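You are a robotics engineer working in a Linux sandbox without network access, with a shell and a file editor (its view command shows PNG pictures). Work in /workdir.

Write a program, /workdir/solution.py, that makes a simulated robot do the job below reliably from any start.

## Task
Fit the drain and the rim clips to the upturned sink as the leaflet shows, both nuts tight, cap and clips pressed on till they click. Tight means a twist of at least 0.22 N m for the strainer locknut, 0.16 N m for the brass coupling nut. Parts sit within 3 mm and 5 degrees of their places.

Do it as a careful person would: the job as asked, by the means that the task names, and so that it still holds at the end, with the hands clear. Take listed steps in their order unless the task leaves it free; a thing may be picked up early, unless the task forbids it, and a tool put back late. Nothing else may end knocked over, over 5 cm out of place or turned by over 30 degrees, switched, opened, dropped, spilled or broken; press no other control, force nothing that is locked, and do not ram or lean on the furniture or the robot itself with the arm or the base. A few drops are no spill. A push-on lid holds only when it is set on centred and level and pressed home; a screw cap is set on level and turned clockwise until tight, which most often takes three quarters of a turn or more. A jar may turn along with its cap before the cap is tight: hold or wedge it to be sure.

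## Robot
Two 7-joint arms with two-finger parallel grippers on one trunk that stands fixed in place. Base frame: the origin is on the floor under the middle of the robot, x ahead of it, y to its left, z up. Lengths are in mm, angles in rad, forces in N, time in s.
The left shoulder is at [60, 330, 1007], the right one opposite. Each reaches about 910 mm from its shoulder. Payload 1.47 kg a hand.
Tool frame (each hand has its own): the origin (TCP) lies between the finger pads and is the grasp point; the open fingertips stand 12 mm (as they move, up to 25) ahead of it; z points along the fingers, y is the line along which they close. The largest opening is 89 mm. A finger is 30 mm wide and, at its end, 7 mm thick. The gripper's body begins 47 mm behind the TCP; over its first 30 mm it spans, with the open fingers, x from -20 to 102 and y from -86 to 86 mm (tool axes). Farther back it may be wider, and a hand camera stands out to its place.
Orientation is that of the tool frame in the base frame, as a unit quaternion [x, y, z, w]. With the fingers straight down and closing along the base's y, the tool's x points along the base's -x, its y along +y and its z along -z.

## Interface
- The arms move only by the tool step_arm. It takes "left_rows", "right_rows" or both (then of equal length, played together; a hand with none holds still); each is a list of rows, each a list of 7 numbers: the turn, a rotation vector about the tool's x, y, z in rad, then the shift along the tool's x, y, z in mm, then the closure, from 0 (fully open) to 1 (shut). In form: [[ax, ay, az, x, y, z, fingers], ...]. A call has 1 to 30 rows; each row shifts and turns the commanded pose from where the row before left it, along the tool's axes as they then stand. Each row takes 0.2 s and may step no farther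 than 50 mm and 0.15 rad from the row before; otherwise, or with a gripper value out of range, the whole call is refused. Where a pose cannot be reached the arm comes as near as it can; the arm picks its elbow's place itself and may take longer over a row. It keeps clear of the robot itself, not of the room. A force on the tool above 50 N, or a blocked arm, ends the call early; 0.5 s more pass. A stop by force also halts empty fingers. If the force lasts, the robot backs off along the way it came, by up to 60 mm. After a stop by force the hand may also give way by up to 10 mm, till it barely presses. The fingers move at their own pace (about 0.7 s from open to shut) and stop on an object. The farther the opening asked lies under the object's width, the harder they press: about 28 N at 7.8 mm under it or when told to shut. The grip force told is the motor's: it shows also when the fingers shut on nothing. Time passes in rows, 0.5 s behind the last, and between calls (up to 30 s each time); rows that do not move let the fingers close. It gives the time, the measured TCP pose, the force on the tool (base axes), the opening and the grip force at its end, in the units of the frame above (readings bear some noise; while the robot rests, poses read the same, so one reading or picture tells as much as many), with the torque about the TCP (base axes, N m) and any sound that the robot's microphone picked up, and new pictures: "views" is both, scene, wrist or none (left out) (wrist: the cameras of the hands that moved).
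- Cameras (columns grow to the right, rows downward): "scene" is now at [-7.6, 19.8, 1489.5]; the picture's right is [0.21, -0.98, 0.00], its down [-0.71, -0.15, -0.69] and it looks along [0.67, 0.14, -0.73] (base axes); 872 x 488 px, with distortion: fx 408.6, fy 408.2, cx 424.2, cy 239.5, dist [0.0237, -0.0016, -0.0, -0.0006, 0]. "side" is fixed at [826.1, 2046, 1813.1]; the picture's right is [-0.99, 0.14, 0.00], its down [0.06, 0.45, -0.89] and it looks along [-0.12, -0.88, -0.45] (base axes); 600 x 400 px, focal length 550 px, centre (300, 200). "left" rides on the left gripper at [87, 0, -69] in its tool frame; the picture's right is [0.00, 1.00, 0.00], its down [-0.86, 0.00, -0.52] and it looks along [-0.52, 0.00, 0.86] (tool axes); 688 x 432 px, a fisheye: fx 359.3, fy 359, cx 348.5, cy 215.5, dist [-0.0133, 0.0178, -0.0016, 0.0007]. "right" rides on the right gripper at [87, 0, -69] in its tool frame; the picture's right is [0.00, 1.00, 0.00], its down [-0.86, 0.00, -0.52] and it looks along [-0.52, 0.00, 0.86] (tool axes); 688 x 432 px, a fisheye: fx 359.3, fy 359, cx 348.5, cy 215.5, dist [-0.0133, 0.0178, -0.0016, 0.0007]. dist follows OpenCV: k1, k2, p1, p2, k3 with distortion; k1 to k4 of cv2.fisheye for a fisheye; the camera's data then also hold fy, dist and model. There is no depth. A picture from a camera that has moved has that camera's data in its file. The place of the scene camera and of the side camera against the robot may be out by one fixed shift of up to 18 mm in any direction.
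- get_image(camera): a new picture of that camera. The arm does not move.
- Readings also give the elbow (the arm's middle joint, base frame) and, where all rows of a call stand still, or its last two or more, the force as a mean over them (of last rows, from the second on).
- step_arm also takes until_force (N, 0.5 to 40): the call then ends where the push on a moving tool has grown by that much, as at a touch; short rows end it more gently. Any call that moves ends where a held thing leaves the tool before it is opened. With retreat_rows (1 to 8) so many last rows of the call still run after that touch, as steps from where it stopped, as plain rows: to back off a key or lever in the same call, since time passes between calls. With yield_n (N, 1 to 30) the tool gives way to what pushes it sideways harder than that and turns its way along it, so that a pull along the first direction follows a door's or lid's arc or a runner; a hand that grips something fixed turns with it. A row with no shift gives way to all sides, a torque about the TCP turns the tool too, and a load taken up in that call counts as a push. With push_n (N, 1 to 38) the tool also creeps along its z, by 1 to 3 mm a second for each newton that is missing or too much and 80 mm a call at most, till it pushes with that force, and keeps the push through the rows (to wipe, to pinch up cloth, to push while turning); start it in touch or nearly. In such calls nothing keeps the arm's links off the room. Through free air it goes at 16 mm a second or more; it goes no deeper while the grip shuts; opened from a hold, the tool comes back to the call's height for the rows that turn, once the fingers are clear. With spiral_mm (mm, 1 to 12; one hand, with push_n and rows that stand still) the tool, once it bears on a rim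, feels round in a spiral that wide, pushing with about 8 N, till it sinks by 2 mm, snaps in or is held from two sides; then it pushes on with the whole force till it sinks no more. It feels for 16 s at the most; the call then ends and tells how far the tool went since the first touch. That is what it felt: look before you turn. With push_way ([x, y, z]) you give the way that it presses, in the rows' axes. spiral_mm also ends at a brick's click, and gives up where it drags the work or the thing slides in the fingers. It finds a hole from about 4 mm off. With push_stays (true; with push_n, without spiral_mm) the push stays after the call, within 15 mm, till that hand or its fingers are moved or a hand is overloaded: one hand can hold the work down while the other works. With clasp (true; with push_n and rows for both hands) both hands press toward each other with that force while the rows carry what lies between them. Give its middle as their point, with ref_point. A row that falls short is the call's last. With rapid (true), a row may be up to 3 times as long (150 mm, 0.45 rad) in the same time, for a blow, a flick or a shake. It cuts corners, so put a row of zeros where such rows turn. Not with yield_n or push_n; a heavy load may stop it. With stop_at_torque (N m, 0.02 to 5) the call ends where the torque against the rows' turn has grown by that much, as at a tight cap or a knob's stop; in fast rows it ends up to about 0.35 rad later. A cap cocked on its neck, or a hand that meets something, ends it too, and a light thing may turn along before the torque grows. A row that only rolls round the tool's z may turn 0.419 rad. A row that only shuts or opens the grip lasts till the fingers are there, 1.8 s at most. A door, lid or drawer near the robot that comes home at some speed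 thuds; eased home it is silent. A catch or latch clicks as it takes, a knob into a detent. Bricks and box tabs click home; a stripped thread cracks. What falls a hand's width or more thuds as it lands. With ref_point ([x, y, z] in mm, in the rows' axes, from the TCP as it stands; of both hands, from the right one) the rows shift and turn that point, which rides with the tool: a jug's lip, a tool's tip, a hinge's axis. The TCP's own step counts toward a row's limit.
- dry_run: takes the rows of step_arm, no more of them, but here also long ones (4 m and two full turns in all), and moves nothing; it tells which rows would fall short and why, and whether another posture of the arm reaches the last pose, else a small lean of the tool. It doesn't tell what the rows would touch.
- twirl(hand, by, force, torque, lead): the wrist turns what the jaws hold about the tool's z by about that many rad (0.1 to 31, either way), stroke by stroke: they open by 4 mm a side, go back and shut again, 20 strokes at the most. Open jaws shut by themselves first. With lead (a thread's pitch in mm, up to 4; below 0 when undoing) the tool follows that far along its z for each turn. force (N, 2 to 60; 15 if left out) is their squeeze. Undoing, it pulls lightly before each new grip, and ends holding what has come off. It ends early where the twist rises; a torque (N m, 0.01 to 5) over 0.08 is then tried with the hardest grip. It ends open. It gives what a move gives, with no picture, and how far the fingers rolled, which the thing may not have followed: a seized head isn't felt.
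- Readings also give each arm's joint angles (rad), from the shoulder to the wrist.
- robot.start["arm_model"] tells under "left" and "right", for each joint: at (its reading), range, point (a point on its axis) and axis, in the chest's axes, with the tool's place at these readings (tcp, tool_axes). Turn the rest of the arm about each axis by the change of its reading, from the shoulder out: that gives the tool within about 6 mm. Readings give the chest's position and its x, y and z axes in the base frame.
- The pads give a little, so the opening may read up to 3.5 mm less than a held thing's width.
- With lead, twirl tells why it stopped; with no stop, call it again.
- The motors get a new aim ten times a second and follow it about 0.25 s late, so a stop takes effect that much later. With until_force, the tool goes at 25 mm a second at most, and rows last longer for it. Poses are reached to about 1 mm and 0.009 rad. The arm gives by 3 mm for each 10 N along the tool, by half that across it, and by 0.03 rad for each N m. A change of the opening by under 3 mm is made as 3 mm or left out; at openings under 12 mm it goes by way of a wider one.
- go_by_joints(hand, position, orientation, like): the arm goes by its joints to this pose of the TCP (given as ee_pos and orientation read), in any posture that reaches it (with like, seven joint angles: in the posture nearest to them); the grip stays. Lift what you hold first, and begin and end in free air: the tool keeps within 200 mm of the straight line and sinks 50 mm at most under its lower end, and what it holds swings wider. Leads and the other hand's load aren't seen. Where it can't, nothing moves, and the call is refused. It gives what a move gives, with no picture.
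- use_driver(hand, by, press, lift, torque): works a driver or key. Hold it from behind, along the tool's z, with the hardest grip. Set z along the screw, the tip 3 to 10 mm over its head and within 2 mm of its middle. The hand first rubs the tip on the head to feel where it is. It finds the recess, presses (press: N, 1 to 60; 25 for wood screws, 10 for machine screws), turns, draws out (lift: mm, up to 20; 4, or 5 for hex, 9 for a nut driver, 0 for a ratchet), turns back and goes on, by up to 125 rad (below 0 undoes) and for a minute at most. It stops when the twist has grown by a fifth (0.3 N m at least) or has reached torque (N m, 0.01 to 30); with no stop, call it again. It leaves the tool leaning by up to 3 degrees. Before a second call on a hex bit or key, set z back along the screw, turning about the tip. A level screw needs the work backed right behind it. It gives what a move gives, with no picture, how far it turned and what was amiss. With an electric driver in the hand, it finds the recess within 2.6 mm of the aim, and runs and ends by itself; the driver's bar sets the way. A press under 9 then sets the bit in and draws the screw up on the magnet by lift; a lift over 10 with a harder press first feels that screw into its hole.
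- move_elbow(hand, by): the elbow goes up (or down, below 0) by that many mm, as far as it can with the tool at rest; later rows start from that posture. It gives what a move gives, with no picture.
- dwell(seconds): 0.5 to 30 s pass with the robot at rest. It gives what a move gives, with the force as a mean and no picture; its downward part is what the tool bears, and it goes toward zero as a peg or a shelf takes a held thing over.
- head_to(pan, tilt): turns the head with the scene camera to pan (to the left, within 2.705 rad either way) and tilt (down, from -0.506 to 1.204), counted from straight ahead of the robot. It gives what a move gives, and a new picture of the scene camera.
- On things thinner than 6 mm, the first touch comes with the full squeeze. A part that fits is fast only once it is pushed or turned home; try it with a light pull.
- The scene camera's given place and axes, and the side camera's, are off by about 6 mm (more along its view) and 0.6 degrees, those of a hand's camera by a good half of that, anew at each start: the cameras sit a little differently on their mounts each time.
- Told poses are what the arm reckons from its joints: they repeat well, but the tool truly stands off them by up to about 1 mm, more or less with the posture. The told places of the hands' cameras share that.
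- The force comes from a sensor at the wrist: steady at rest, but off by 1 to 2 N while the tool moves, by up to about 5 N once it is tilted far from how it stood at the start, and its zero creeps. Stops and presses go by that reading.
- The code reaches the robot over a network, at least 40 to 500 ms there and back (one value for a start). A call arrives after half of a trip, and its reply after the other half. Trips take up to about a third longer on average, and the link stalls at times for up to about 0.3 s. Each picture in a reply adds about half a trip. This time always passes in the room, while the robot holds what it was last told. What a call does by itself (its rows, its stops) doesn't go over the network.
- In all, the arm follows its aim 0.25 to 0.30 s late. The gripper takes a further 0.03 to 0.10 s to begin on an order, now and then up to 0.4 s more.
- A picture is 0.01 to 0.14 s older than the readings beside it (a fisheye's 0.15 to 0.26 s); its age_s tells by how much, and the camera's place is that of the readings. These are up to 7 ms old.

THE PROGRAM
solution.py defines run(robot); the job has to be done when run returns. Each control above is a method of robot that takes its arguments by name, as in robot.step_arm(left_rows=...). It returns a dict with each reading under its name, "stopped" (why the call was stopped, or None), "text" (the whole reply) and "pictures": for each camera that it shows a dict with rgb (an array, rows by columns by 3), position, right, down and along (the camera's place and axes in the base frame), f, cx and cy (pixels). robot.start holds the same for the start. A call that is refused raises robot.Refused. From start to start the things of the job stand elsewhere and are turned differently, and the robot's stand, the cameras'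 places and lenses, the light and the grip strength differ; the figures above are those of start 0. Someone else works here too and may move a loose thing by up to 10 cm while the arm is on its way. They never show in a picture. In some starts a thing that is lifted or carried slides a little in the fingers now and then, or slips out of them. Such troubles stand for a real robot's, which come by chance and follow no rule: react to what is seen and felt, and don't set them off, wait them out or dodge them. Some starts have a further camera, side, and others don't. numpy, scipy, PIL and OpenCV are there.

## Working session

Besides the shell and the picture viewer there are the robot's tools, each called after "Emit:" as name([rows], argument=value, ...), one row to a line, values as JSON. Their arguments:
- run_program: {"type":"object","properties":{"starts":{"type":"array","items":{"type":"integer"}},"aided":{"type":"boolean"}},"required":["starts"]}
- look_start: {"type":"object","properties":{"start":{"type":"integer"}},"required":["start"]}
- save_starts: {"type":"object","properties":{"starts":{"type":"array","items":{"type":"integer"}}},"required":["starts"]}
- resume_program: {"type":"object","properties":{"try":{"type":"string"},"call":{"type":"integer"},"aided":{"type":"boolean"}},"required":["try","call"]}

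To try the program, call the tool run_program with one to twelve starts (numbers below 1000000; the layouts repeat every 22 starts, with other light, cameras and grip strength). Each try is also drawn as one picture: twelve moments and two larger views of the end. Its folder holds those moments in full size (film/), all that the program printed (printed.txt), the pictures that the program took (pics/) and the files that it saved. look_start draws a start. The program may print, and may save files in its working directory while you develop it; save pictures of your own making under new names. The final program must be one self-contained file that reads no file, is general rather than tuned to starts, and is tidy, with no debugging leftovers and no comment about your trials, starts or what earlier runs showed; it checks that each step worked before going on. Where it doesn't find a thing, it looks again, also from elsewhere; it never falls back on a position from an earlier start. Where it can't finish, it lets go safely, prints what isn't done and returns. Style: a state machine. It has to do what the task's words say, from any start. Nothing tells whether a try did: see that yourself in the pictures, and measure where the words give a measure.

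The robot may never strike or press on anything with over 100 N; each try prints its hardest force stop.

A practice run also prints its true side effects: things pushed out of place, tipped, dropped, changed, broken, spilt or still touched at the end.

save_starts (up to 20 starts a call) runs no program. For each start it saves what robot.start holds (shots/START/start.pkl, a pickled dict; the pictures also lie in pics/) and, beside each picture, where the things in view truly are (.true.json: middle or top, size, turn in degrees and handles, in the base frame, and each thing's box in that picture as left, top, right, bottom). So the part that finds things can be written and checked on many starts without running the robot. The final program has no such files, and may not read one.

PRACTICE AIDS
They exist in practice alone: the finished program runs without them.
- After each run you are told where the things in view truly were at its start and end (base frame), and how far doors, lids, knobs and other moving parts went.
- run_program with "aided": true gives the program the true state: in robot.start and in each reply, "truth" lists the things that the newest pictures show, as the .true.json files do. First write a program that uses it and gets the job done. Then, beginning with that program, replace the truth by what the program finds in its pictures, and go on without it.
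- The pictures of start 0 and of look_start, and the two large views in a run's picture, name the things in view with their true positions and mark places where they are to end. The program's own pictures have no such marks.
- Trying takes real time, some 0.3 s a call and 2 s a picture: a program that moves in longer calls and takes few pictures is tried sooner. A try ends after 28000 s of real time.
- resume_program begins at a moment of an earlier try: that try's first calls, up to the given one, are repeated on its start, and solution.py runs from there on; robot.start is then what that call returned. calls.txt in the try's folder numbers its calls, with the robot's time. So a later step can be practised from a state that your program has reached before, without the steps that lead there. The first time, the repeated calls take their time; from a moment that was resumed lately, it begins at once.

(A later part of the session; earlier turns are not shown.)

```bash
cd /workdir; ls; ls dev runs; cat dev/base.py
```

```text
dev
pics
runs
shots
solution.py
start0
tools_list.py
dev:
base.py
e1.py
e2.py
e3.py
e4.py
e5.py
e6.py
e7.py
e8.py
geo.py
layouts.py
m0.pkl
mont.py
mounts.pkl
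pr.sh
show.py

runs:
003_start0
004_start0
005_start0
006_start0
007_start0
007_start1
007_start7
008_start0
008_start1
008_start15
008_start7
009_start0
009_start1
009_start15
009_start2
009_start3
009_start4
009_start7
010_start0
010_start1
010_start13
010_start15
010_start18
010_start2
010_start21
010_start3
010_start4
010_start5
010_start7
010_start8
011_start8
import numpy as np, cv2
from scipy.spatial.transform import Rotation as Rot
np.set_printoptions(precision=2, suppress=True, linewidth=200)
DOWN = np.diag([-1.0, 1.0, -1.0])
def rz(a): return Rot.from_rotvec([0,0,a]).as_matrix()
def ry(a): return Rot.from_rotvec([0,a,0]).as_matrix()
def rx(a): return Rot.from_rotvec([a,0,0]).as_matrix()
class Arm:
    def __init__(s, robot, hand):
        s.r=robot; s.h=hand; s.grip=0.0; s.read(robot.start); s.sync()
    def sync(s): s.cp=s.p.copy(); s.cR=s.R.copy()
    def read(s, rep):
        h=s.h; s.rep=rep
        s.p=np.array(rep[h+'_ee_pos'],float); s.R=Rot.from_quat(rep[h+'_orientation']).as_matrix()
        s.f=np.array(rep[h+'_contact_force']); s.t=np.array(rep[h+'_wrist_torque']); s.gap=rep[h+'_finger_gap']; s.ff=rep[h+'_finger_force']
        s.q=np.array(rep[h+'_joint angles'])
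        if rep['stopped'] or 'commanded pose is now' in rep['text']: s.sync()
        return rep
    def rows(s,p,R,step=45,turn=0.14,grip=None):
        g=s.grip if grip is None else grip
        rv=Rot.from_matrix(s.cR.T@R).as_rotvec(); d=np.asarray(p,float)-s.cp
        n=int(max(1,np.ceil(np.linalg.norm(d)/step),np.ceil(np.linalg.norm(rv)/turn)))
        out=[]
        for i in range(n):
            Ri=s.cR@Rot.from_rotvec(rv*i/n).as_matrix()
            out.append([*map(float,rv/n),*map(float,Ri.T@d/n),float(g)])
        return out
    def go(s,p,R=None,step=45,turn=0.14,grip=None,**kw):
        R=s.cR if R is None else R
        rows=s.rows(p,R,step,turn,grip); s.cp=np.array(p,float); s.cR=R
        if grip is not None: s.grip=grip
        while rows:
            a,rows=rows[:30],rows[30:]
            k=dict(kw)
            if rows: k.pop('views',None)
            rep=s.read(s.r.step_arm(**{s.h+'_rows':a},**k))
            if rep['stopped']: break
        return rep
    def say(s,tag=''):
        print(tag,s.h[0],'p',s.p,'e',s.p-s.cp,logr(s.R@s.cR.T)*1000,'f',s.f,'t',s.t,'gap',s.gap,'ff',s.ff,*(['q',s.q] if 'q' in tag else []),'STOP' if s.rep['stopped'] else '','T',s.rep['time_s'])
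    def pic(s):
        return s.r.get_image(camera=s.h)['pictures'][s.h]
CAMP=np.array([87,0,-69.]); CAMA=np.array([-0.516,0,0.857])
def look_pose(target,R,dist):
    cam=np.asarray(target,float)-R@CAMA*dist
    return cam-R@CAMP
def rotv(v):
    a=np.linalg.norm(v)
    if a<1e-12: return np.eye(3)
    x,y,z=v/a; K=np.array([[0,-z,y],[z,0,-x],[-y,x,0]]); return np.eye(3)+np.sin(a)*K+(1-np.cos(a))*K@K
def logr(R): return Rot.from_matrix(R).as_rotvec()
class Kin:
    def __init__(s,start,hand):
        m=start['arm_model'][hand]; c=np.array(start['chest position'])
        s.q0=np.array(m['at']); s.lim=np.array(m['range']); s.pt=np.array(m['point'])+c
        s.ax=np.array(m['axis']); s.ax/=np.linalg.norm(s.ax,axis=1)[:,None]
        s.tcp=np.array(m['tcp'])+c; s.R0=np.array(m['tool_axes']).T
        s.sh=s.pt[0]; s.sg=s.ax[0][2]
    def fk(s,q):
        R=np.eye(3); t=np.zeros(3); P=[];A=[]
        for i in range(7):
            P.append(R@s.pt[i]+t); A.append(R@s.ax[i])
            Ri=rotv(s.ax[i]*(q[i]-s.q0[i])); t=t+R@(s.pt[i]-Ri@s.pt[i]); R=R@Ri
        return R@s.tcp+t,R@s.R0,np.array(P),np.array(A)
    def ik(s,p,R,q,it=60,margin=0.03):
        q=np.array(q,float)
        for _ in range(it):
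            pc,Rc,P,A=s.fk(q); e=np.r_[p-pc,200*logr(R@Rc.T)]
            if np.linalg.norm(e)<0.2: break
            J=np.r_[np.cross(A,pc-P).T,200*A.T]
            free=np.ones(7)
            for k in range(2):
                Jf=J*free; dq=Jf.T@np.linalg.solve(Jf@Jf.T+100*np.eye(6),e)
                bad=((q<=s.lim[:,0]+margin)&(dq<0))|((q>=s.lim[:,1]-margin)&(dq>0))
                if not bad.any(): break
                free[bad]=0
            dq*=min(1,0.4/np.abs(dq).max()) if np.abs(dq).max()>0 else 1
            q=np.clip(q+dq,s.lim[:,0]+margin,s.lim[:,1]-margin)
        return q,np.linalg.norm(e)
    def slack(s,p,R):
        d=np.asarray(p)-247*R[:,2]-s.sh; a=d@R[:,2]; b=np.sqrt(d@d-a*a)
        return 648.9-np.hypot(b-76,a)
    def natural(s,p,R):
        d=np.asarray(p)-247*R[:,2]-s.sh; az=np.arctan2(d[1],d[0]); best=None
        for q7 in (-2,0,2):
            q,e=s.ik(np.asarray(p,float),R,[az*s.sg,0.5,0,1.4,0,0.9,q7])
            c=e*10+abs(q[2])+abs(q[4])+abs(q[0]-az*s.sg)
            if best is None or c<best[0]: best=(c,q,e)
        return best[1:]
def tool(az,tilt=0.0,roll=0.0):
    """fingers point down, leaning so that they point toward azimuth az by tilt; roll 0: camera on the side the fingers come from"""
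    return rz(az)@ry(-tilt)@DOWN@rz(roll)
import pickle
class Lab:
    def __init__(s,robot):
        s.r=robot; s.L=Arm(robot,'left'); s.R=Arm(robot,'right'); s.pics=[]
        st=robot.start
        if 'arm_model' not in st: st=pickle.loads(START)
        s.L.k=Kin(st,'left'); s.R.k=Kin(st,'right')
    def jgo(s,a,p,R,q=None):
        if q is None: q,e=a.k.natural(p,R)
        a.read(s.r.go_by_joints(hand=a.h,position=[float(v) for v in p],orientation=Rot.from_matrix(R).as_quat().tolist(),like=[float(v) for v in q]))
        a.cp=np.array(p,float); a.cR=R; a.say('jgo')
    def hold(s,a,n=3,grip=None,**kw):
        if grip is not None: a.grip=grip
        return a.read(s.r.step_arm(**{a.h+'_rows':[[0,0,0,0,0,0,float(a.grip)]]*n},**kw))
    def snap(s,a,tag):
        rep=s.hold(a,3,views='wrist'); s.pics.append(dict(tag=tag,hand=a.h,pic=rep['pictures'][a.h],p=a.p.copy(),R=a.R.copy(),gap=a.gap,rep={k:v for k,v in rep.items() if k!='pictures'})); a.say(tag)
    def save(s): pickle.dump(s.pics,open('pics.pkl','wb'))
def look(target,az,tilt,dist,roll=0):
    R=tool(np.radians(az),np.radians(tilt),np.radians(roll)); return look_pose(target,R,dist),R
START=b'\x80\x04\x95\xed\x06\x00\x00\x00\x00\x00\x00}\x94(\x8c\tarm_model\x94}\x94(\x8c\x04left\x94}\x94(\x8c\x02at\x94]\x94(G\xbf\xee\xdbv\xb3\xbb\x83\xcfG\xbf\xe6\x8a\x86\xd7\x1f6&G?\xe1e\xbe\xa0\xba\x1fKG@\x01~\r\xed(\x8c\xe7G?\xd5\xbc\xa9i\x1au\xcdG?\xf9Zp\x8e\xdeT\xb5G@\x04\xe6\xee\xb7\x02`-e\x8c\x05range\x94]\x94(]\x94(G\xc0\x08oD\x91)\x88\x90G@\x08oD\x91)\x88\x90e]\x94(G\xc0\x002V\xff\xc1\x15\xdfG@\x00y\xd5\xe4\xa3\x83\'e]\x94(G\xc0\x08oD\x91)\x88\x90G@\x08oD\x91)\x88\x90e]\x94(G\xbf\xaa\xce\xee\x0f<\xb3\xe5G@\tE\xbc\x01\xa3n/e]\x94(G\xc0\x08oD\x91)\x88\x90G@\x08oD\x91)\x88\x90e]\x94(G\xbf\xfa\x87i\xec,\xe4eG@\x08\xda\x80If{_e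]\x94(G\xc0\x08oD\x91)\x88\x90G@\x08oD\x91)\x88\x90ee\x8c\x05point\x94]\x94(]\x94(G@N\x00\x00\x00\x00\x00\x00G@t\xa0\x00\x00\x00\x00\x00G\x00\x00\x00\x00\x00\x00\x00\x00e]\x94(G@N\x00\x00\x00\x00\x00\x00G@t\xa0\x00\x00\x00\x00\x00G\x00\x00\x00\x00\x00\x00\x00\x00e]\x94(G\xc0H\x19\x99\x99\x99\x99\x9aG@e\xc333333G@k\xe6fffffe]\x94(G\xc0\x19333333G@gVfffffG@o\x89\x99\x99\x99\x99\x9ae]\x94(G@r\xdb33333G@u\x08\x00\x00\x00\x00\x00G@t\x99\x99\x99\x99\x99\x9ae]\x94(G@r\xdb33333G@u\x08\x00\x00\x00\x00\x00G@t\x99\x99\x99\x99\x99\x9ae]\x94(G@v\xf333333G@wnfffffG@m\x10\x00\x00\x00\x00\x00ee\x8c\x04axis\x94]\x94(]\x94(G\x00\x00\x00\x00\x00\x00\x00\x00G\x00\x00\x00\x00\x00\x00\x00\x00G\xbf\xf0\x00\x00\x00\x00\x00\x00e]\x94(G\xbf\xeaJ\x8c\x15L\x98_G?\xe2=p\xa3\xd7\n=G\x00\x00\x00\x00\x00\x00\x00\x00e]\x94(G?\xd7\xa0\xf9\tk\xb9\x8cG?\xe1\x06\xf6\x94Fs\x82G\xbf\xe8a|\x1b\xdaQ\x1ae]\x94(G\xbf\xde\x9f\xbev\xc8\xb49G?\xe9\xf9rGE8\xefG?\xd5p\xa3\xd7\n=qe]\x94(G\xbf\xeb\xa2\x9cw\x9akQG\xbf\xe0 \xc4\x9b\xa5\xe3TG\xbf\x89e+\xd3\xc3a\x13e]\x94(G\xbf\xe0!\x96R\xbd<6G?\xeb\xa2\x9cw\x9akQG?_!-w1\x8f\xc5e]\x94(G?b\x05\xbc\x01\xa3n/G\xbfM}\xbfH\x7f\xcb\x92G?\xf0\x00\x00\x00\x00\x00\x00ee\x8c\x06slides\x94]\x94(\x89\x89\x89\x89\x89\x89\x89e\x8c\x03tcp\x94]\x94(G@v\xec\xcc\xcc\xcc\xcc\xcdG@wp\x00\x00\x00\x00\x00G@T\xac\xcc\xcc\xcc\xcc\xcde\x8c\ttool_axes\x94]\x94(]\x94(G\xbf\xf0\x00\x00\x00\x00\x00\x00G?@bM\xd2\xf1\xa9\xfcG?b\x05\xbc\x01\xa3n/e]\x94(G?@bM\xd2\xf1\xa9\xfcG?\xf0\x00\x00\x00\x00\x00\x00G?M}\xbfH\x7f\xcb\x92e]\x94(G\xbfb\x05\xbc\x01\xa3n/G?M}\xbfH\x7f\xcb\x92G\xbf\xf0\x00\x00\x00\x00\x00\x00eeu\x8c\x05right\x94}\x94(h\x05]\x94(G?\xe0\x14P\xef\xdc\x9cNG?\xc42"\x91\xfb?\xa7G?\xca\xb7\xfe\x08\xae\xfb+G?\xf8bb\xcb\xa72\xdfG\xbf\xa0\xe4\x10\xb60\xa9\x15G?\xf7i\x98J\x0eA\x0bG\xc0\x03m\xd5\x90\xc0\xad\x04eh\x07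]\x94(]\x94(G\xc0\x08oD\x91)\x88\x90G@\x08oD\x91)\x88\x90e]\x94(G\xc0\x002V\xff\xc1\x15\xdfG@\x00y\xd5\xe4\xa3\x83\'e]\x94(G\xc0\x08oD\x91)\x88\x90G@\x08oD\x91)\x88\x90e]\x94(G\xbf\xaa\xce\xee\x0f<\xb3\xe5G@\tE\xbc\x01\xa3n/e]\x94(G\xc0\x08oD\x91)\x88\x90G@\x08oD\x91)\x88\x90e]\x94(G\xbf\xfa\x87i\xec,\xe4eG@\x08\xda\x80If{_e]\x94(G\xc0\x08oD\x91)\x88\x90G@\x08oD\x91)\x88\x90eeh\x10]\x94(]\x94(G@N\x00\x00\x00\x00\x00\x00G\xc0t\xa0\x00\x00\x00\x00\x00G\x00\x00\x00\x00\x00\x00\x00\x00e]\x94(G@N\x00\x00\x00\x00\x00\x00G\xc0t\xa0\x00\x00\x00\x00\x00G\x00\x00\x00\x00\x00\x00\x00\x00e]\x94(G@Y\x19\x99\x99\x99\x99\x9aG\xc0s<\xcc\xcc\xcc\xcc\xcdG@r\x16fffffe]\x94(G@as33333G\xc0q\x1efffffG@q\x94\xcc\xcc\xcc\xcc\xcde]\x94(G@yT\xcc\xcc\xcc\xcc\xcdG\xc0G\xe6fffffG@t\x18\x00\x00\x00\x00\x00e]\x94(G@yT\xcc\xcc\xcc\xcc\xcdG\xc0G\xe6fffffG@t\x18\x00\x00\x00\x00\x00e]\x94(G@|\xec\xcc\xcc\xcc\xcc\xcdG?\xfeffffffG@l\x10\x00\x00\x00\x00\x00eeh\x19]\x94(]\x94(G\x00\x00\x00\x00\x00\x00\x00\x00G\x00\x00\x00\x00\x00\x00\x00\x00G?\xf0\x00\x00\x00\x00\x00\x00e]\x94(G\xbf\xde\xd4,<\x9e\xec\xc0G?\xec\x0bx\x03F\xdc]G\x00\x00\x00\x00\x00\x00\x00\x00e]\x94(G?\xc1\xa0\'RT`\xaaG?\xb3a\x13@N\xa4\xa9G?\xef\x9akP\xb0\xf2|e]\x94(G\xbf\xe4\xd0\xe5`A\x897G?\xe8H\x16\xf0\x06\x8d\xb9G?\xa0\xb0\xf2{\xb2\xfe\xc5e]\x94(G?\xe8\x14z\xe1G\xae\x14G?\xe4\xcaW\xa7\x86\xc2\'G\xbf\xbb\x85\x1e\xb8Q\xeb\x85e]\x94(G\xbf\xe4\xe9x\xd4\xfd\xf3\xb6G?\xe88\x86YJ\xf4\xf1G\xbf*6\xe2\xeb\x1cC-e]\x94(G\x00\x00\x00\x00\x00\x00\x00\x00G\xbf*6\xe2\xeb\x1cC-G\xbf\xf0\x00\x00\x00\x00\x00\x00eeh"]\x94(\x89\x89\x89\x89\x89\x89\x89eh$]\x94(G@|\xec\xcc\xcc\xcc\xcc\xcdG?\xfc\xcc\xcc\xcc\xcc\xcc\xcdG@R\xac\xcc\xcc\xcc\xcc\xcdeh&]\x94(]\x94(G\xbf\xf0\x00\x00\x00\x00\x00\x00G?J6\xe2\xeb\x1cC-G\x00\x00\x00\x00\x00\x00\x00\x00e]\x94(G?J6\xe2\xeb\x1cC-G?\xf0\x00\x00\x00\x00\x00\x00G\xbf*6\xe2\xeb\x1cC-e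]\x94(G\x00\x00\x00\x00\x00\x00\x00\x00G\xbf*6\xe2\xeb\x1cC-G\xbf\xf0\x00\x00\x00\x00\x00\x00eeuu\x8c\x0echest position\x94]\x94(G\xbf\xb9\x99\x99\x99\x99\x99\x9aG?\xb9\x99\x99\x99\x99\x99\x9aG@\x8fx\x00\x00\x00\x00\x00eu.'
def tip(g): return np.sqrt(55**2-(g/2-8.3)**2)-29.8
def clo(g): return float(np.clip(1-g/88.8,0,1))
def truth(rep,*names,near=None):
    t=rep.get('truth') or []
    if isinstance(t,dict): t=t.get('things',[])
    for o in t:
        if any(n in o['name'] for n in names) and (near is None or np.linalg.norm(np.array(o['centre'])-near)<70): print('    truth',o['name'],o['centre'],o.get('yaw'),o.get('tilt'),o.get('foot_top_z'))
def extra(rep):
    skip=('time_s','left_','right_','chest','head pan','truth')
    for l in rep['text'].split('\n'):
        if not l.startswith(skip) and 'joints allow' not in l : print('    >',l[:300])
```

```bash
cd /workdir; cat dev/geo.py; cat dev/e7.py; cat dev/show.py dev/pr.sh
```

```text
import numpy as np, cv2, json
from PIL import Image
from scipy.spatial.transform import Rotation as Rot
np.set_printoptions(precision=2, suppress=True, linewidth=200)
class Cam:
    def __init__(s,p):
        s.rgb=p.get('rgb'); s.o=np.array(p['position'],float)
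        A=np.array([p['right'],p['down'],p['along']],float).T
        u,_,v=np.linalg.svd(A); s.R=u@v
        s.f=np.array([p['f'],p.get('fy',p['f'])]); s.c=np.array([p['cx'],p['cy']]); s.k=np.array(p.get('dist',[0]*5)); s.model=p.get('model')
    @staticmethod
    def load(png):
        p=json.load(open(png[:-4]+'.json')); p['rgb']=np.array(Image.open(png).convert('RGB')); return Cam(p)
    def project(s,P):
        q=(np.asarray(P,float)-s.o)@s.R
        r=np.hypot(q[...,0],q[...,1])+1e-9
        if s.model=='fisheye':
            t=np.arctan2(r,q[...,2]); t2=t*t; d=t*(1+t2*(s.k[0]+t2*(s.k[1]+t2*(s.k[2]+t2*s.k[3]))))
        else:
            t=r/q[...,2]; d=t*(1+s.k[0]*t*t+s.k[1]*t**4)
        return q[...,:2]*(d/r)[...,None]*s.f+s.c
    def ray(s,px):
        m=(np.asarray(px,float)-s.c)/s.f; d=np.hypot(m[...,0],m[...,1])+1e-12; t=d.copy()
        for _ in range(8):
            t2=t*t
            t=d/(1+t2*(s.k[0]+t2*(s.k[1]+t2*(s.k[2]+t2*s.k[3])))) if s.model=='fisheye' else d/(1+s.k[0]*t2+s.k[1]*t2*t2)
        if s.model!='fisheye': t=np.arctan(t)
        v=np.concatenate([m*(np.sin(t)/d)[...,None],np.cos(t)[...,None]],-1)
        return v@s.R.T
    def on(s,px,z):
        v=s.ray(px); return s.o+v*((z-s.o[2])/v[...,2])[...,None]
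    def plan(s,x0,x1,y0,y1,z,res=0.5):
        X,Y=np.meshgrid(np.arange(x1,x0,-res),np.arange(y1,y0,-res),indexing='ij')
        uv=s.project(np.stack([X,Y,np.full_like(X,z)],-1)).astype(np.float32)
        return cv2.remap(s.rgb,uv[...,0],uv[...,1],cv2.INTER_CUBIC)
def grid(img,x1,y1,res,step=10):
    img=img.copy(); h,w=img.shape[:2]
    for x in range(int(x1//step*step),int(x1-h*res),-step):
        r=int((x1-x)/res); cv2.line(img,(0,r),(8,r),(255,255,0),1)
        if x%(2*step)==0: cv2.putText(img,str(x),(10,r+4),0,0.35,(255,255,0),1)
    for y in range(int(y1//step*step),int(y1-w*res),-step):
        c=int((y1-y)/res); cv2.line(img,(c,0),(c,8),(255,255,0),1)
        if y%(2*step)==0: cv2.putText(img,str(y),(c-10,20),0,0.35,(255,255,0),1)
    return img
def circ(c,r,n=60):
    a=np.linspace(0,2*np.pi,n); return np.asarray(c,float)+np.stack([r*np.cos(a),r*np.sin(a),0*a],-1)
def zoom(cam,P,half=60,k=5,lines=(),gamma=1.0):
    c=cam.project(np.asarray(P,float)) if len(P)==3 else np.asarray(P,float)
    x0,y0=int(c[0]-half),int(c[1]-half)
    M=np.array([[k,0,-k*x0+(k-1)/2],[0,k,-k*y0+(k-1)/2]],float)
    im=cv2.warpAffine(cam.rgb,M,(2*half*k,2*half*k),flags=cv2.INTER_CUBIC)
    if gamma!=1: im=(255*(im/255.)**gamma).astype(np.uint8)
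    for L in lines:
        uv=(cam.project(np.asarray(L,float))-[x0,y0])*k+(k-1)/2
        cv2.polylines(im,[np.round(uv*16).astype(np.int32)],False,(0,255,0),1,cv2.LINE_AA,4)
    for u in range((x0//10+1)*10,x0+2*half,10):
        cv2.line(im,((u-x0)*k+k//2,0),((u-x0)*k+k//2,6),(255,255,0),1)
        if u%20==0: cv2.putText(im,str(u),((u-x0)*k-10,18),0,0.35,(255,255,0),1)
    for v in range((y0//10+1)*10,y0+2*half,10):
        cv2.line(im,(0,(v-y0)*k+k//2),(6,(v-y0)*k+k//2),(255,255,0),1)
        if v%20==0: cv2.putText(im,str(v),(8,(v-y0)*k+6),0,0.35,(255,255,0),1)
    return im
def tile(ims,cols,out='/tmp/a.png'):
    h=max(i.shape[0] for i in ims); w=max(i.shape[1] for i in ims)
    W=np.zeros((h*((len(ims)+cols-1)//cols),w*cols,3),np.uint8)
    for k,i in enumerate(ims): W[(k//cols)*h:(k//cols)*h+i.shape[0],(k%cols)*w:(k%cols)*w+i.shape[1]]=i
    Image.fromarray(W).save(out)
from scipy.optimize import least_squares
from scipy.ndimage import map_coordinates, gaussian_filter1d
MP=np.array([86.6,0,-69.4]); a_=np.arcsin(0.516)
MR=np.array([[0,1,0],[-np.cos(a_),0,-0.516],[-0.516,0,np.cos(a_)]]).T
def mounted(d,m,told=False):
    c=Cam(d['pic'])
    if told:
        R=c.R@MR.T; p=c.o-R@MP
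    else: R,p=d['R'],d['p']
    c.o=p+R@(MP+m[:3]); c.R=R@Rot.from_rotvec(m[3:6]/1000).as_matrix()@MR
    return c
def edges(cam,P,T,w,pol=0,chan=None):
    uv=cam.project(P); t=cam.project(P+0.1*T)-uv; t/=np.linalg.norm(t,axis=1)[:,None]+1e-9
    n=np.stack([t[:,1],-t[:,0]],1); s=np.arange(-w-2,w+2.01,0.5)
    img=cam.rgb.astype(np.float32) if chan is None else chan(cam.rgb.astype(np.float32))[...,None]
    prof=0
    for k in(-1,0,1):
        q=(uv[:,None]+s[None,:,None]*n[:,None]+k*t[:,None]).astype(np.float32)
        prof=prof+cv2.remap(img,q[...,0],q[...,1],cv2.INTER_LINEAR).reshape(len(P),len(s),-1)/3
    g=gaussian_filter1d(prof,1.5,axis=1,order=1)*2
    g=np.linalg.norm(g,axis=2) if pol==0 else pol*g.mean(2)
    i=g[:,4:-4].argmax(1)+4; r=np.arange(len(P)); a,b,c=g[r,i-1],g[r,i],g[r,i+1]
    off=s[i]+0.5*np.clip(0.5*(a-c)/np.minimum(a-2*b+c,-1e-6),-1,1)
    h,wd=cam.rgb.shape[:2]
    ok=(b>3)&(uv[:,0]>w+3)&(uv[:,0]<wd-w-3)&(uv[:,1]>w+3)&(uv[:,1]<h-w-3)&(i>4)&(i<len(s)-5)
    return uv+off[:,None]*n,n,ok
def ring(c,r,n=72):
    a=np.arange(n)*2*np.pi/n; return np.asarray(c,float)+np.stack([r*np.cos(a),r*np.sin(a),0*a],-1),np.stack([-np.sin(a),np.cos(a),0*a],-1)
def solve(model,x,widths=(12,6,3,2),prior=None):
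    x=np.array(x,float)
    for w in widths:
        M=[edges(c,P,T,w,*o) for c,P,T,*o in model(x)]
        def res(x):
            r=[((c.project(P)-q)*n).sum(1)[ok] for (c,P,T,*o),(q,n,ok) in zip(model(x),M)]
            if prior is not None: r.append(prior(x))
            return np.concatenate(r)
        x=least_squares(res,x,loss='cauchy',f_scale=max(0.5,w/5),max_nfev=20).x
    r=res(x); return x,np.median(np.abs(r)),len(r)
lum=lambda im: im.mean(2)
def seg(a,b,n): 
    a,b=np.array(a,float),np.array(b,float); return a+(b-a)*np.linspace(0,1,n)[:,None],np.tile((b-a)/np.linalg.norm(b-a),(n,1))
def fing(g,zt=None,hw=14.77,th=7.62,dy=0.29):
    if zt is None: zt=np.sqrt(55**2-(g/2-8.3)**2)-30.9
    out=[]
    for s in(1,-1):
        y=s*(g/2+dy); yo=y+s*th
        for P,T in [seg([-hw,y,zt-28],[-hw,y,zt-4],12),seg([-hw+4,y,zt],[hw-4,y,zt],12),seg([hw,y+s*2.5,zt],[hw,yo-s*1.2,zt],5),seg([hw,yo,zt-2],[hw,yo,zt-10],6)]:
            out.append((P,T*s))
    return np.concatenate([o[0] for o in out]),np.concatenate([o[1] for o in out])
def tc(d,m):
    e=dict(d); e['p']=np.zeros(3); e['R']=np.eye(3); return mounted(e,m)
def calib(V):
    return solve(lambda x:[(tc(d,x),*fing(d['gap']),1,lum) for d in V],np.zeros(6),(22,12,6,3,2),prior=lambda x:x/np.array([30,30,30,20,20,20]))
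def boxl(c,h,R=np.eye(3)):
    c=np.asarray(c,float); out=[]
    for k in range(3):
        i,j=(k+1)%3,(k+2)%3
        for a in(-1,1):
            for b in(-1,1):
                p=np.zeros((5,3)); p[:,i]=a*h[i]; p[:,j]=b*h[j]; p[:,k]=np.linspace(-h[k],h[k],5); out.append(c+p@R.T)
    return out
d=np.radians; Z=np.array([0,0,1.])
def fine(B,a,p,T):
    p=np.array(p,float); a.go(p,T); B.hold(a,1); e=p-a.p
    if np.abs(e).max()>0.5: a.go(a.cp+e,T)
def find(rep,name):
    t=[o for o in rep.get('truth',[]) if name in o['name']]
    return t[0] if t else None
def aim(target,az,tilt,dist,up=7):
    R=tool(d(az),d(tilt),np.pi); a=d(31.06-up); v=R@[-np.sin(a),0,np.cos(a)]
    return np.asarray(target,float)-v*dist-R@CAMP,R
def survey(B):
    seen={}
    for a,y in((B.L,400),(B.R,-140)):
        B.jgo(a,*aim([700,y,752],0,31,380))
    for a in(B.L,B.R): B.snap(a,'survey')
    for a,y in((B.L,480),(B.R,-220)):
        a.go(*aim([660,y,752],0,15,340)); B.snap(a,'survey')
    for p in B.pics:
        for o in p['rep']['truth']: seen[o['name'],tuple(o['centre'])]=o
    return list(seen.values())
def clips(B,things):
    for o in things:
        if 'clip' not in o['name']: continue
        c=np.array(o['centre']); a=B.L if c[1]>130 else B.R; v=c-a.k.sh; az=np.degrees(np.arctan2(v[1],v[0]))
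        for tilt,dist in((25,190),(55,200)):
            p,T=aim(c,az,tilt,dist); tl=[t for t in things if 'chrome' in t['name']]
            if tl and np.linalg.norm((tl[0]['centre']-p)[:2])<130: p,T=aim(c,az,tilt,dist+50)
            if np.abs(p[1]-130)<260: p,T=aim(c,az,tilt,dist+50)
            a.go(p,T); B.snap(a,'clip'); B.pics[-1]['thing']=o
        a.go(a.cp*[1,1,0]+Z*960)
def press(B,a,fmax,depth=99,step=3):
    p0,R0,f0=a.p.copy(),a.R.copy(),a.f.copy()
    for i in range(20):
        f=a.f-f0; c=a.cp+np.r_[(p0-a.p)[:2]*0.8+0.3*f[:2],-step]
        a.go(c,Rot.from_rotvec(0.7*logr(R0@a.R.T)).as_matrix()@a.cR); f=a.f-f0
        print('   press',a.p-p0,f,a.cp-p0,logr(a.R@R0.T)*1000,'snap' if 'snap' in a.rep['text'] else '')
        if 'heard' in a.rep['text'] or f[2]>fmax or p0[2]-a.p[2]>depth or a.rep['stopped']: break
    ok='snap' in a.rep['text']; a.go(a.p.copy(),R0); return ok
def wind(B,a,c,n,da):
    B.hold(a,2); t0,f0,R0=a.t.copy(),a.f.copy(),a.R.copy()
    for i in range(n):
        Q=rz(-da); a.go(c+Q@(a.cp-c),Q@a.cR); t=(a.t-t0+np.cross(a.p-c,a.f-f0)/1000)[2]
        print('   wind %.3f torque %.2f'%(logr(a.R@R0.T)[2],t),a.f-f0,a.gap,a.ff,'HEARD '+a.rep['text'].split('heard')[1][:20] if 'heard' in a.rep['text'] else '')
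def rings(B,cy):
    L=B.L; T=tool(d(180)); c=np.array([590,cy+215,0]); dr=np.array([710,cy,0]); off=np.array([0,26,760.7+25.2])
    L.go(c+Z*900,T); B.snap(L,'pre gasket'); L.go(c+off+Z*45,T,grip=clo(20)); B.snap(L,'pre gasket'); fine(B,L,c+off,T); B.hold(L,1,1.)
    L.go(c+off+Z*160,T,step=25); L.go(dr+off+Z*160,T,step=30); L.go(dr+off+Z*148); B.snap(L,'over gasket')
    L.go(dr+off+Z*138.5,T,step=3); B.hold(L,1,clo(20)); L.go(dr+Z*940,grip=clo(53.5)); B.snap(L,'gasket dropped'); truth(L.rep,'gasket')
    for az in(180,90):
        L.go(dr+Z*(885+tip(53.5)),tool(d(az))); L.go(dr+Z*(853+tip(53.5)),step=5,until_force=5); print('tips',L.p[2]-tip(53.5)); extra(L.rep)
        L.go(dr+Z*930,grip=clo(53.5)); B.snap(L,'gasket pushed'); truth(L.rep,'gasket')
    for name,xy,zt,z0,dia in(('fiber',(590,cy+307),757.5,760,60),('locknut',(685,cy+215),762,760,59)):
        c=np.array([*xy,0]); z=zt+tip(dia)
        L.go(L.cp*[1,1,0]+Z*945); L.go(c+Z*945,T,grip=clo(78)); L.go(c+Z*(z+50)); B.snap(L,'pre '+name); fine(B,L,c+Z*z,T); B.hold(L,1,clo(dia-10)); L.say('grip')
        L.go(c+Z*945); L.go(dr+Z*945); fine(B,L,dr+[0.7,0.7,z-z0+906],T); B.snap(L,'over '+name)
        L.go(L.cp-Z*55,step=5,until_force=4); print('bottom',L.p[2]-z+z0)
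        if name=='locknut':
            for k in range(5):
                L.read(B.r.twirl(hand='left',by=12,force=20,torque=0.3,lead=2)); L.sync(); L.say('twirl'); extra(L.rep)
                if 'rose' in L.rep['text']: break
            B.snap(L,'twirled'); truth(L.rep,'locknut','gasket','fiber'); B.hold(L,1,clo(45)); wind(B,L,L.p.copy(),22,0.03); L.go(L.p.copy(),L.R.copy())
        B.hold(L,1,clo(75)); L.go(dr+Z*935,T); B.snap(L,name+' on'); truth(L.rep,name,'gasket')
def tube(B,cy,ew,et,mode,nut):
    L,R=B.L,B.R; T=tool(d(180)); dr=np.array([710,cy,0.]); c=np.array([685,cy+307,0]); z=764.5+tip(33)
    L.go(dr+Z*945,T); B.snap(L,'drain'); L.go(c+Z*945); L.go(c+Z*(z+45),T,grip=clo(52)); B.snap(L,'pre washer'); fine(B,L,c+Z*z,T); B.hold(L,1,clo(20))
    L.go(c+Z*945); L.go(dr+Z*945); fine(B,L,dr+[*ew,z+143],T); B.snap(L,'over washer')
    L.go(L.cp-Z*13,step=2,until_force=3); print('washer bottom',L.p[2]-z+760,L.p-dr); extra(L.rep)
    if L.p[2]-z+760>896:
        if mode=='spiral': B.hold(L,3,push_n=8,spiral_mm=3); extra(L.rep); L.say('spiral')
        else:
            for k in range(5):
                B.hold(L,2); t0,f0=L.t.copy(),L.f.copy(); p0=L.p.copy(); L.go(L.cp-Z*4); B.hold(L,2); t,f=L.t-t0,L.f-f0; arm=np.array([-t[1],t[0]])/f[2]*1000
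                print('  feel',f,t,'arm',arm,L.p[2]-z+760)
                if L.p[2]-z+760<896: break
                L.go(p0+Z*1.5); L.go(L.cp-np.r_[arm/np.linalg.norm(arm)*0.8,0]); L.go(L.cp-Z*7,step=2,until_force=3); print('washer bottom',L.p[2]-z+760,L.p-dr)
                if L.p[2]-z+760<896: break
    print('washer bottom',L.p[2]-z+760)
    B.hold(L,1,clo(50)); L.go(dr+Z*945); B.snap(L,'washer on'); truth(L.rep,'washer'); L.go([560,cy+250,1000],T,grip=0)
    Tp=tool(d(60),d(60),np.pi); Td=tool(d(45),d(60),np.pi)
    R.go(dr+Z*970-13*Td[:,2],Td); B.snap(R,'washer'); dr=np.array([*find(R.rep,'washer')['centre'][:2],0]); R.go([560,cy-330,1000],Tp)
    def fetch(name,zg,dia):
        G=np.array([*[o for o in B.things if name in o['name']][0]['centre'][:2],zg])-13*Tp[:,2]
        R.go(G-Tp[:,2]*45+[0,0,90],Tp,grip=clo(dia+24)); R.go(G-Tp[:,2]*45,Tp); B.snap(R,'pre '+name); R.go(G,Tp,step=15); B.hold(R,1,clo(dia-12)); R.say('grip')
        R.go(G*[1,1,0]+[0,0,1020],Tp)
        return lambda zb: dr+Z*(zb+zg-752)-13*Td[:,2]
    at=fetch('chrome',805,38); R.go(at(935),Td); fine(B,R,at(911)+[*et,0],Td); B.snap(R,'over tail'); truth(R.rep,'tail','washer')
    R.go(R.cp-Z*15,step=2,until_force=3); print('tail bottom',R.p-at(0)); press(B,R,38,9.5); print('tail bottom',R.p-at(0))
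    B.hold(R,1,clo(62)); B.snap(R,'tail on'); truth(R.rep,'tail','washer'); R.go(R.p-Td[:,2]*60,Td); R.go([560,cy-280,1000],Tp)
    if not nut: return
    dr=np.array([*find(B.pics[-1]['rep'],'chrome')['centre'][:2],0])
    at=fetch('brass',771,55); R.go(at(1000),Td); fine(B,R,at(980),Td); B.snap(R,'over brass'); truth(R.rep,'tail','brass')
    R.go(R.cp-Z*95,Td,step=5,until_force=4); print('nut bottom',R.p-at(0))
    if (R.p-at(0))[2]>905: B.hold(R,3,push_n=6,spiral_mm=3,push_way=(R.R.T@-Z).tolist()); extra(R.rep); R.sync(); R.go(R.cp*[1,1,0]+Z*at(890),step=5,until_force=4); print('nut bottom',R.p-at(0))
    B.hold(R,1,clo(75)); B.snap(R,'brass on'); truth(R.rep,'brass'); R.go(R.p-Td[:,2]*60,Td); R.go([520,-280,1000],Tp)
    S=lambda az: tool(d(az),d(60),np.pi); c=dr+Z*906
    B.jgo(L,c-S(-20)[:,2]*110,S(-20)); B.snap(L,'pre stroke'); L.go(c-S(-20)[:,2]*13,S(-20),step=20,grip=clo(70))
    def arc(a0,a1,n,dz,g,**kw):
        up=S(0).T@Z; rows=[[*map(float,up*d(a1-a0)/n),*map(float,up*dz/n),g]]*n
        L.grip=g; L.cR=S(a1); L.cp=c+[0,0,dz]-L.cR[:,2]*13
        L.read(B.r.step_arm(left_rows=rows,ref_point=[0,0,13.],**kw))
    az=-20
    for k in range(16):
        arc(az,55,int(np.ceil((55-az)/24)),0,clo(68),rapid=True); B.hold(L,1,clo(45))
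        arc(55,-90,18,0,clo(45),stop_at_torque=0.3); L.say('stroke'); st=L.rep['stopped']; az=-90
        B.hold(L,1,clo(68)); c[2]-=0.8
        if st: break
        L.go(L.cp-Z*0.8)
    B.snap(L,'stroked'); truth(L.rep,'brass'); L.go(c-S(-20)[:,2]*13,S(-20),turn=0.1); B.hold(L,1,clo(45)); wind(B,L,c,22,0.03); L.go(L.p.copy(),L.R.copy()); B.hold(L,1,clo(68))
    L.go(L.p-L.R[:,2]*70); B.snap(L,'brass done'); truth(L.rep,'brass'); L.go([480,380,1000],S(-20))
    at=fetch('cap',771,45); R.go(at(990),Td); fine(B,R,at(980),Td); B.snap(R,'over cap'); truth(R.rep,'tail','cap')
    R.go(R.cp-Z*25,step=2,until_force=3); print('cap bottom',R.p-at(0)); press(B,R,42); print('cap bottom',R.p-at(0))
    B.hold(R,1,clo(65)); B.snap(R,'cap on'); truth(R.rep,'tail','cap'); R.go(R.p-Td[:,2]*60,Td)
def clip(B,cy,dx,lean,inhand):
    R=B.R; T=tool(d(90),d(60),np.pi); c=np.array([685,cy-307,752.]); Q=ry(-d(lean))
    B.jgo(R,[600,cy-390,950],tool(d(-180)))
    off=np.array([0,-23.1,29])
    R.go(c+off-T[:,2]*30+[0,0,60],T,grip=clo(50)); R.go(c+off-T[:,2]*30,T,step=20); fine(B,R,c+off,T); B.hold(R,1,1.0); B.snap(R,'held')
    R.go(c+off+[0,0,110],T,step=20); off=Q@off; T=Q@T; tab=np.array([710+dx,cy-134,0.])
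    R.go(tab+off+Z*865,T); R.go(tab+off+[0,-20,800],T); B.snap(R,'near tab'); fine(B,R,tab+off+Z*772,T); B.snap(R,'over tab'); base=R.cp.copy()
    for o in(0,.8,-.8,1.6,-1.6):
        R.go(base+[0,o,0]); R.go(base+[0,o,-20],step=2,until_force=4); print('   bottom',R.p-off)
        if (R.p-off)[2]<760: break
    ok=inhand and press(B,R,42)
    B.hold(R,1,clo(45)); R.go(R.p+Z*50,T,step=20); B.snap(R,'left'); truth(R.rep,'clip',near=R.p-Z*50)
    if not ok:
        T=tool(d(40),d(40),np.pi); off=-T[:,2]*25+T[:,0]*14.8
        R.go(tab+off+Z*840,T,grip=1.); fine(B,R,tab+off+Z*803,T); B.snap(R,'tips'); R.go(R.cp-Z*12,step=2,until_force=3); print('top',R.p-off); press(B,R,42)
    R.go(R.p+Z*45,T); B.hold(R,1,0); B.snap(R,'end'); truth(R.rep,'clip',near=R.p-Z*50); truth(R.rep,'bar sink')
def shape(B):
    L,R=B.L,B.R; B.jgo(R,[520,0,1000],tool(0.,0.,np.pi))
    for az,g in((0,0),(0,clo(45)),(90,clo(45)),(90,0)):
        R.go([520,0,1000],tool(d(az),0.,np.pi),grip=g)
        if az==0 and g==0: B.jgo(L,*aim([530,0,1070],-90,90+24,260))
        B.snap(L,'shape')
def run(robot):
    B=Lab(robot); k=tuple(round(v) for v in robot.start['left_ee_pos'][:2])
    try:
        B.things=survey(B)
        job={(367,375):lambda:rings(B,130),(385,257):lambda:rings(B,80),(379,378):lambda:tube(B,130,(1.2,0.8),(0,0),'spiral',True),(347,306):lambda:tube(B,130,(-1.0,1.0),(1.0,0.7),'feel',False),
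          (419,491):lambda:tube(B,180,(0,-1.5),(-0.7,1.5),'spiral',False) if 0 else shape(B),(479,416):lambda:clip(B,130,60,5,True),(332,323):lambda:clip(B,130,60,5,False),(379,264):lambda:tube(B,80,(0,-1.5),(-0.7,1.5),'spiral',False)}.get(k)
        if k not in((379,378),(367,375)): clips(B,B.things)
        if job: B.L.go([560,400,1000]); B.R.go([560,-200,1000]); print('=====JOB'); job()
    finally:
        B.save(); print('\n'*3+'.'*1500)
import sys,pickle,glob; sys.path.insert(0,'/workdir/dev')
from geo import *
run=sys.argv[1]; run=sorted(glob.glob('/workdir/runs/'+run+'*'),key=len)[0]
D=pickle.load(open(run+'/pics.pkl','rb'))
idx=[int(a) for a in sys.argv[2].split(',')] if len(sys.argv)>2 and sys.argv[2]!='all' else range(len(D))
sc=float(sys.argv[3]) if len(sys.argv)>3 else 1; cols=int(sys.argv[4]) if len(sys.argv)>4 else 3
ims=[]
for i in idx:
    im=D[i]['pic']['rgb'][110:432,130:560]; im=(255*(im/255.)**0.75).astype(np.uint8)
    im=cv2.resize(im,None,fx=sc,fy=sc,interpolation=cv2.INTER_CUBIC)[::-1,::-1].copy(); cv2.putText(im,f"{i} {D[i]['tag']}",(5,15),0,0.5,(255,255,0),1); ims.append(im)
tile(ims,cols)
#!/bin/bash
sed -n '/=====JOB/,$p' runs/$1/printed.txt | grep -v '^\.\.\.\.\|^$\|rim clip' | sed 's/\[ */[/g; s/  */ /g' | sed -E 's/ e \[[^]]*\] \[[^]]*\]//; s/ t \[[^]]*\]//' | cut -c1-${2:-150}
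```

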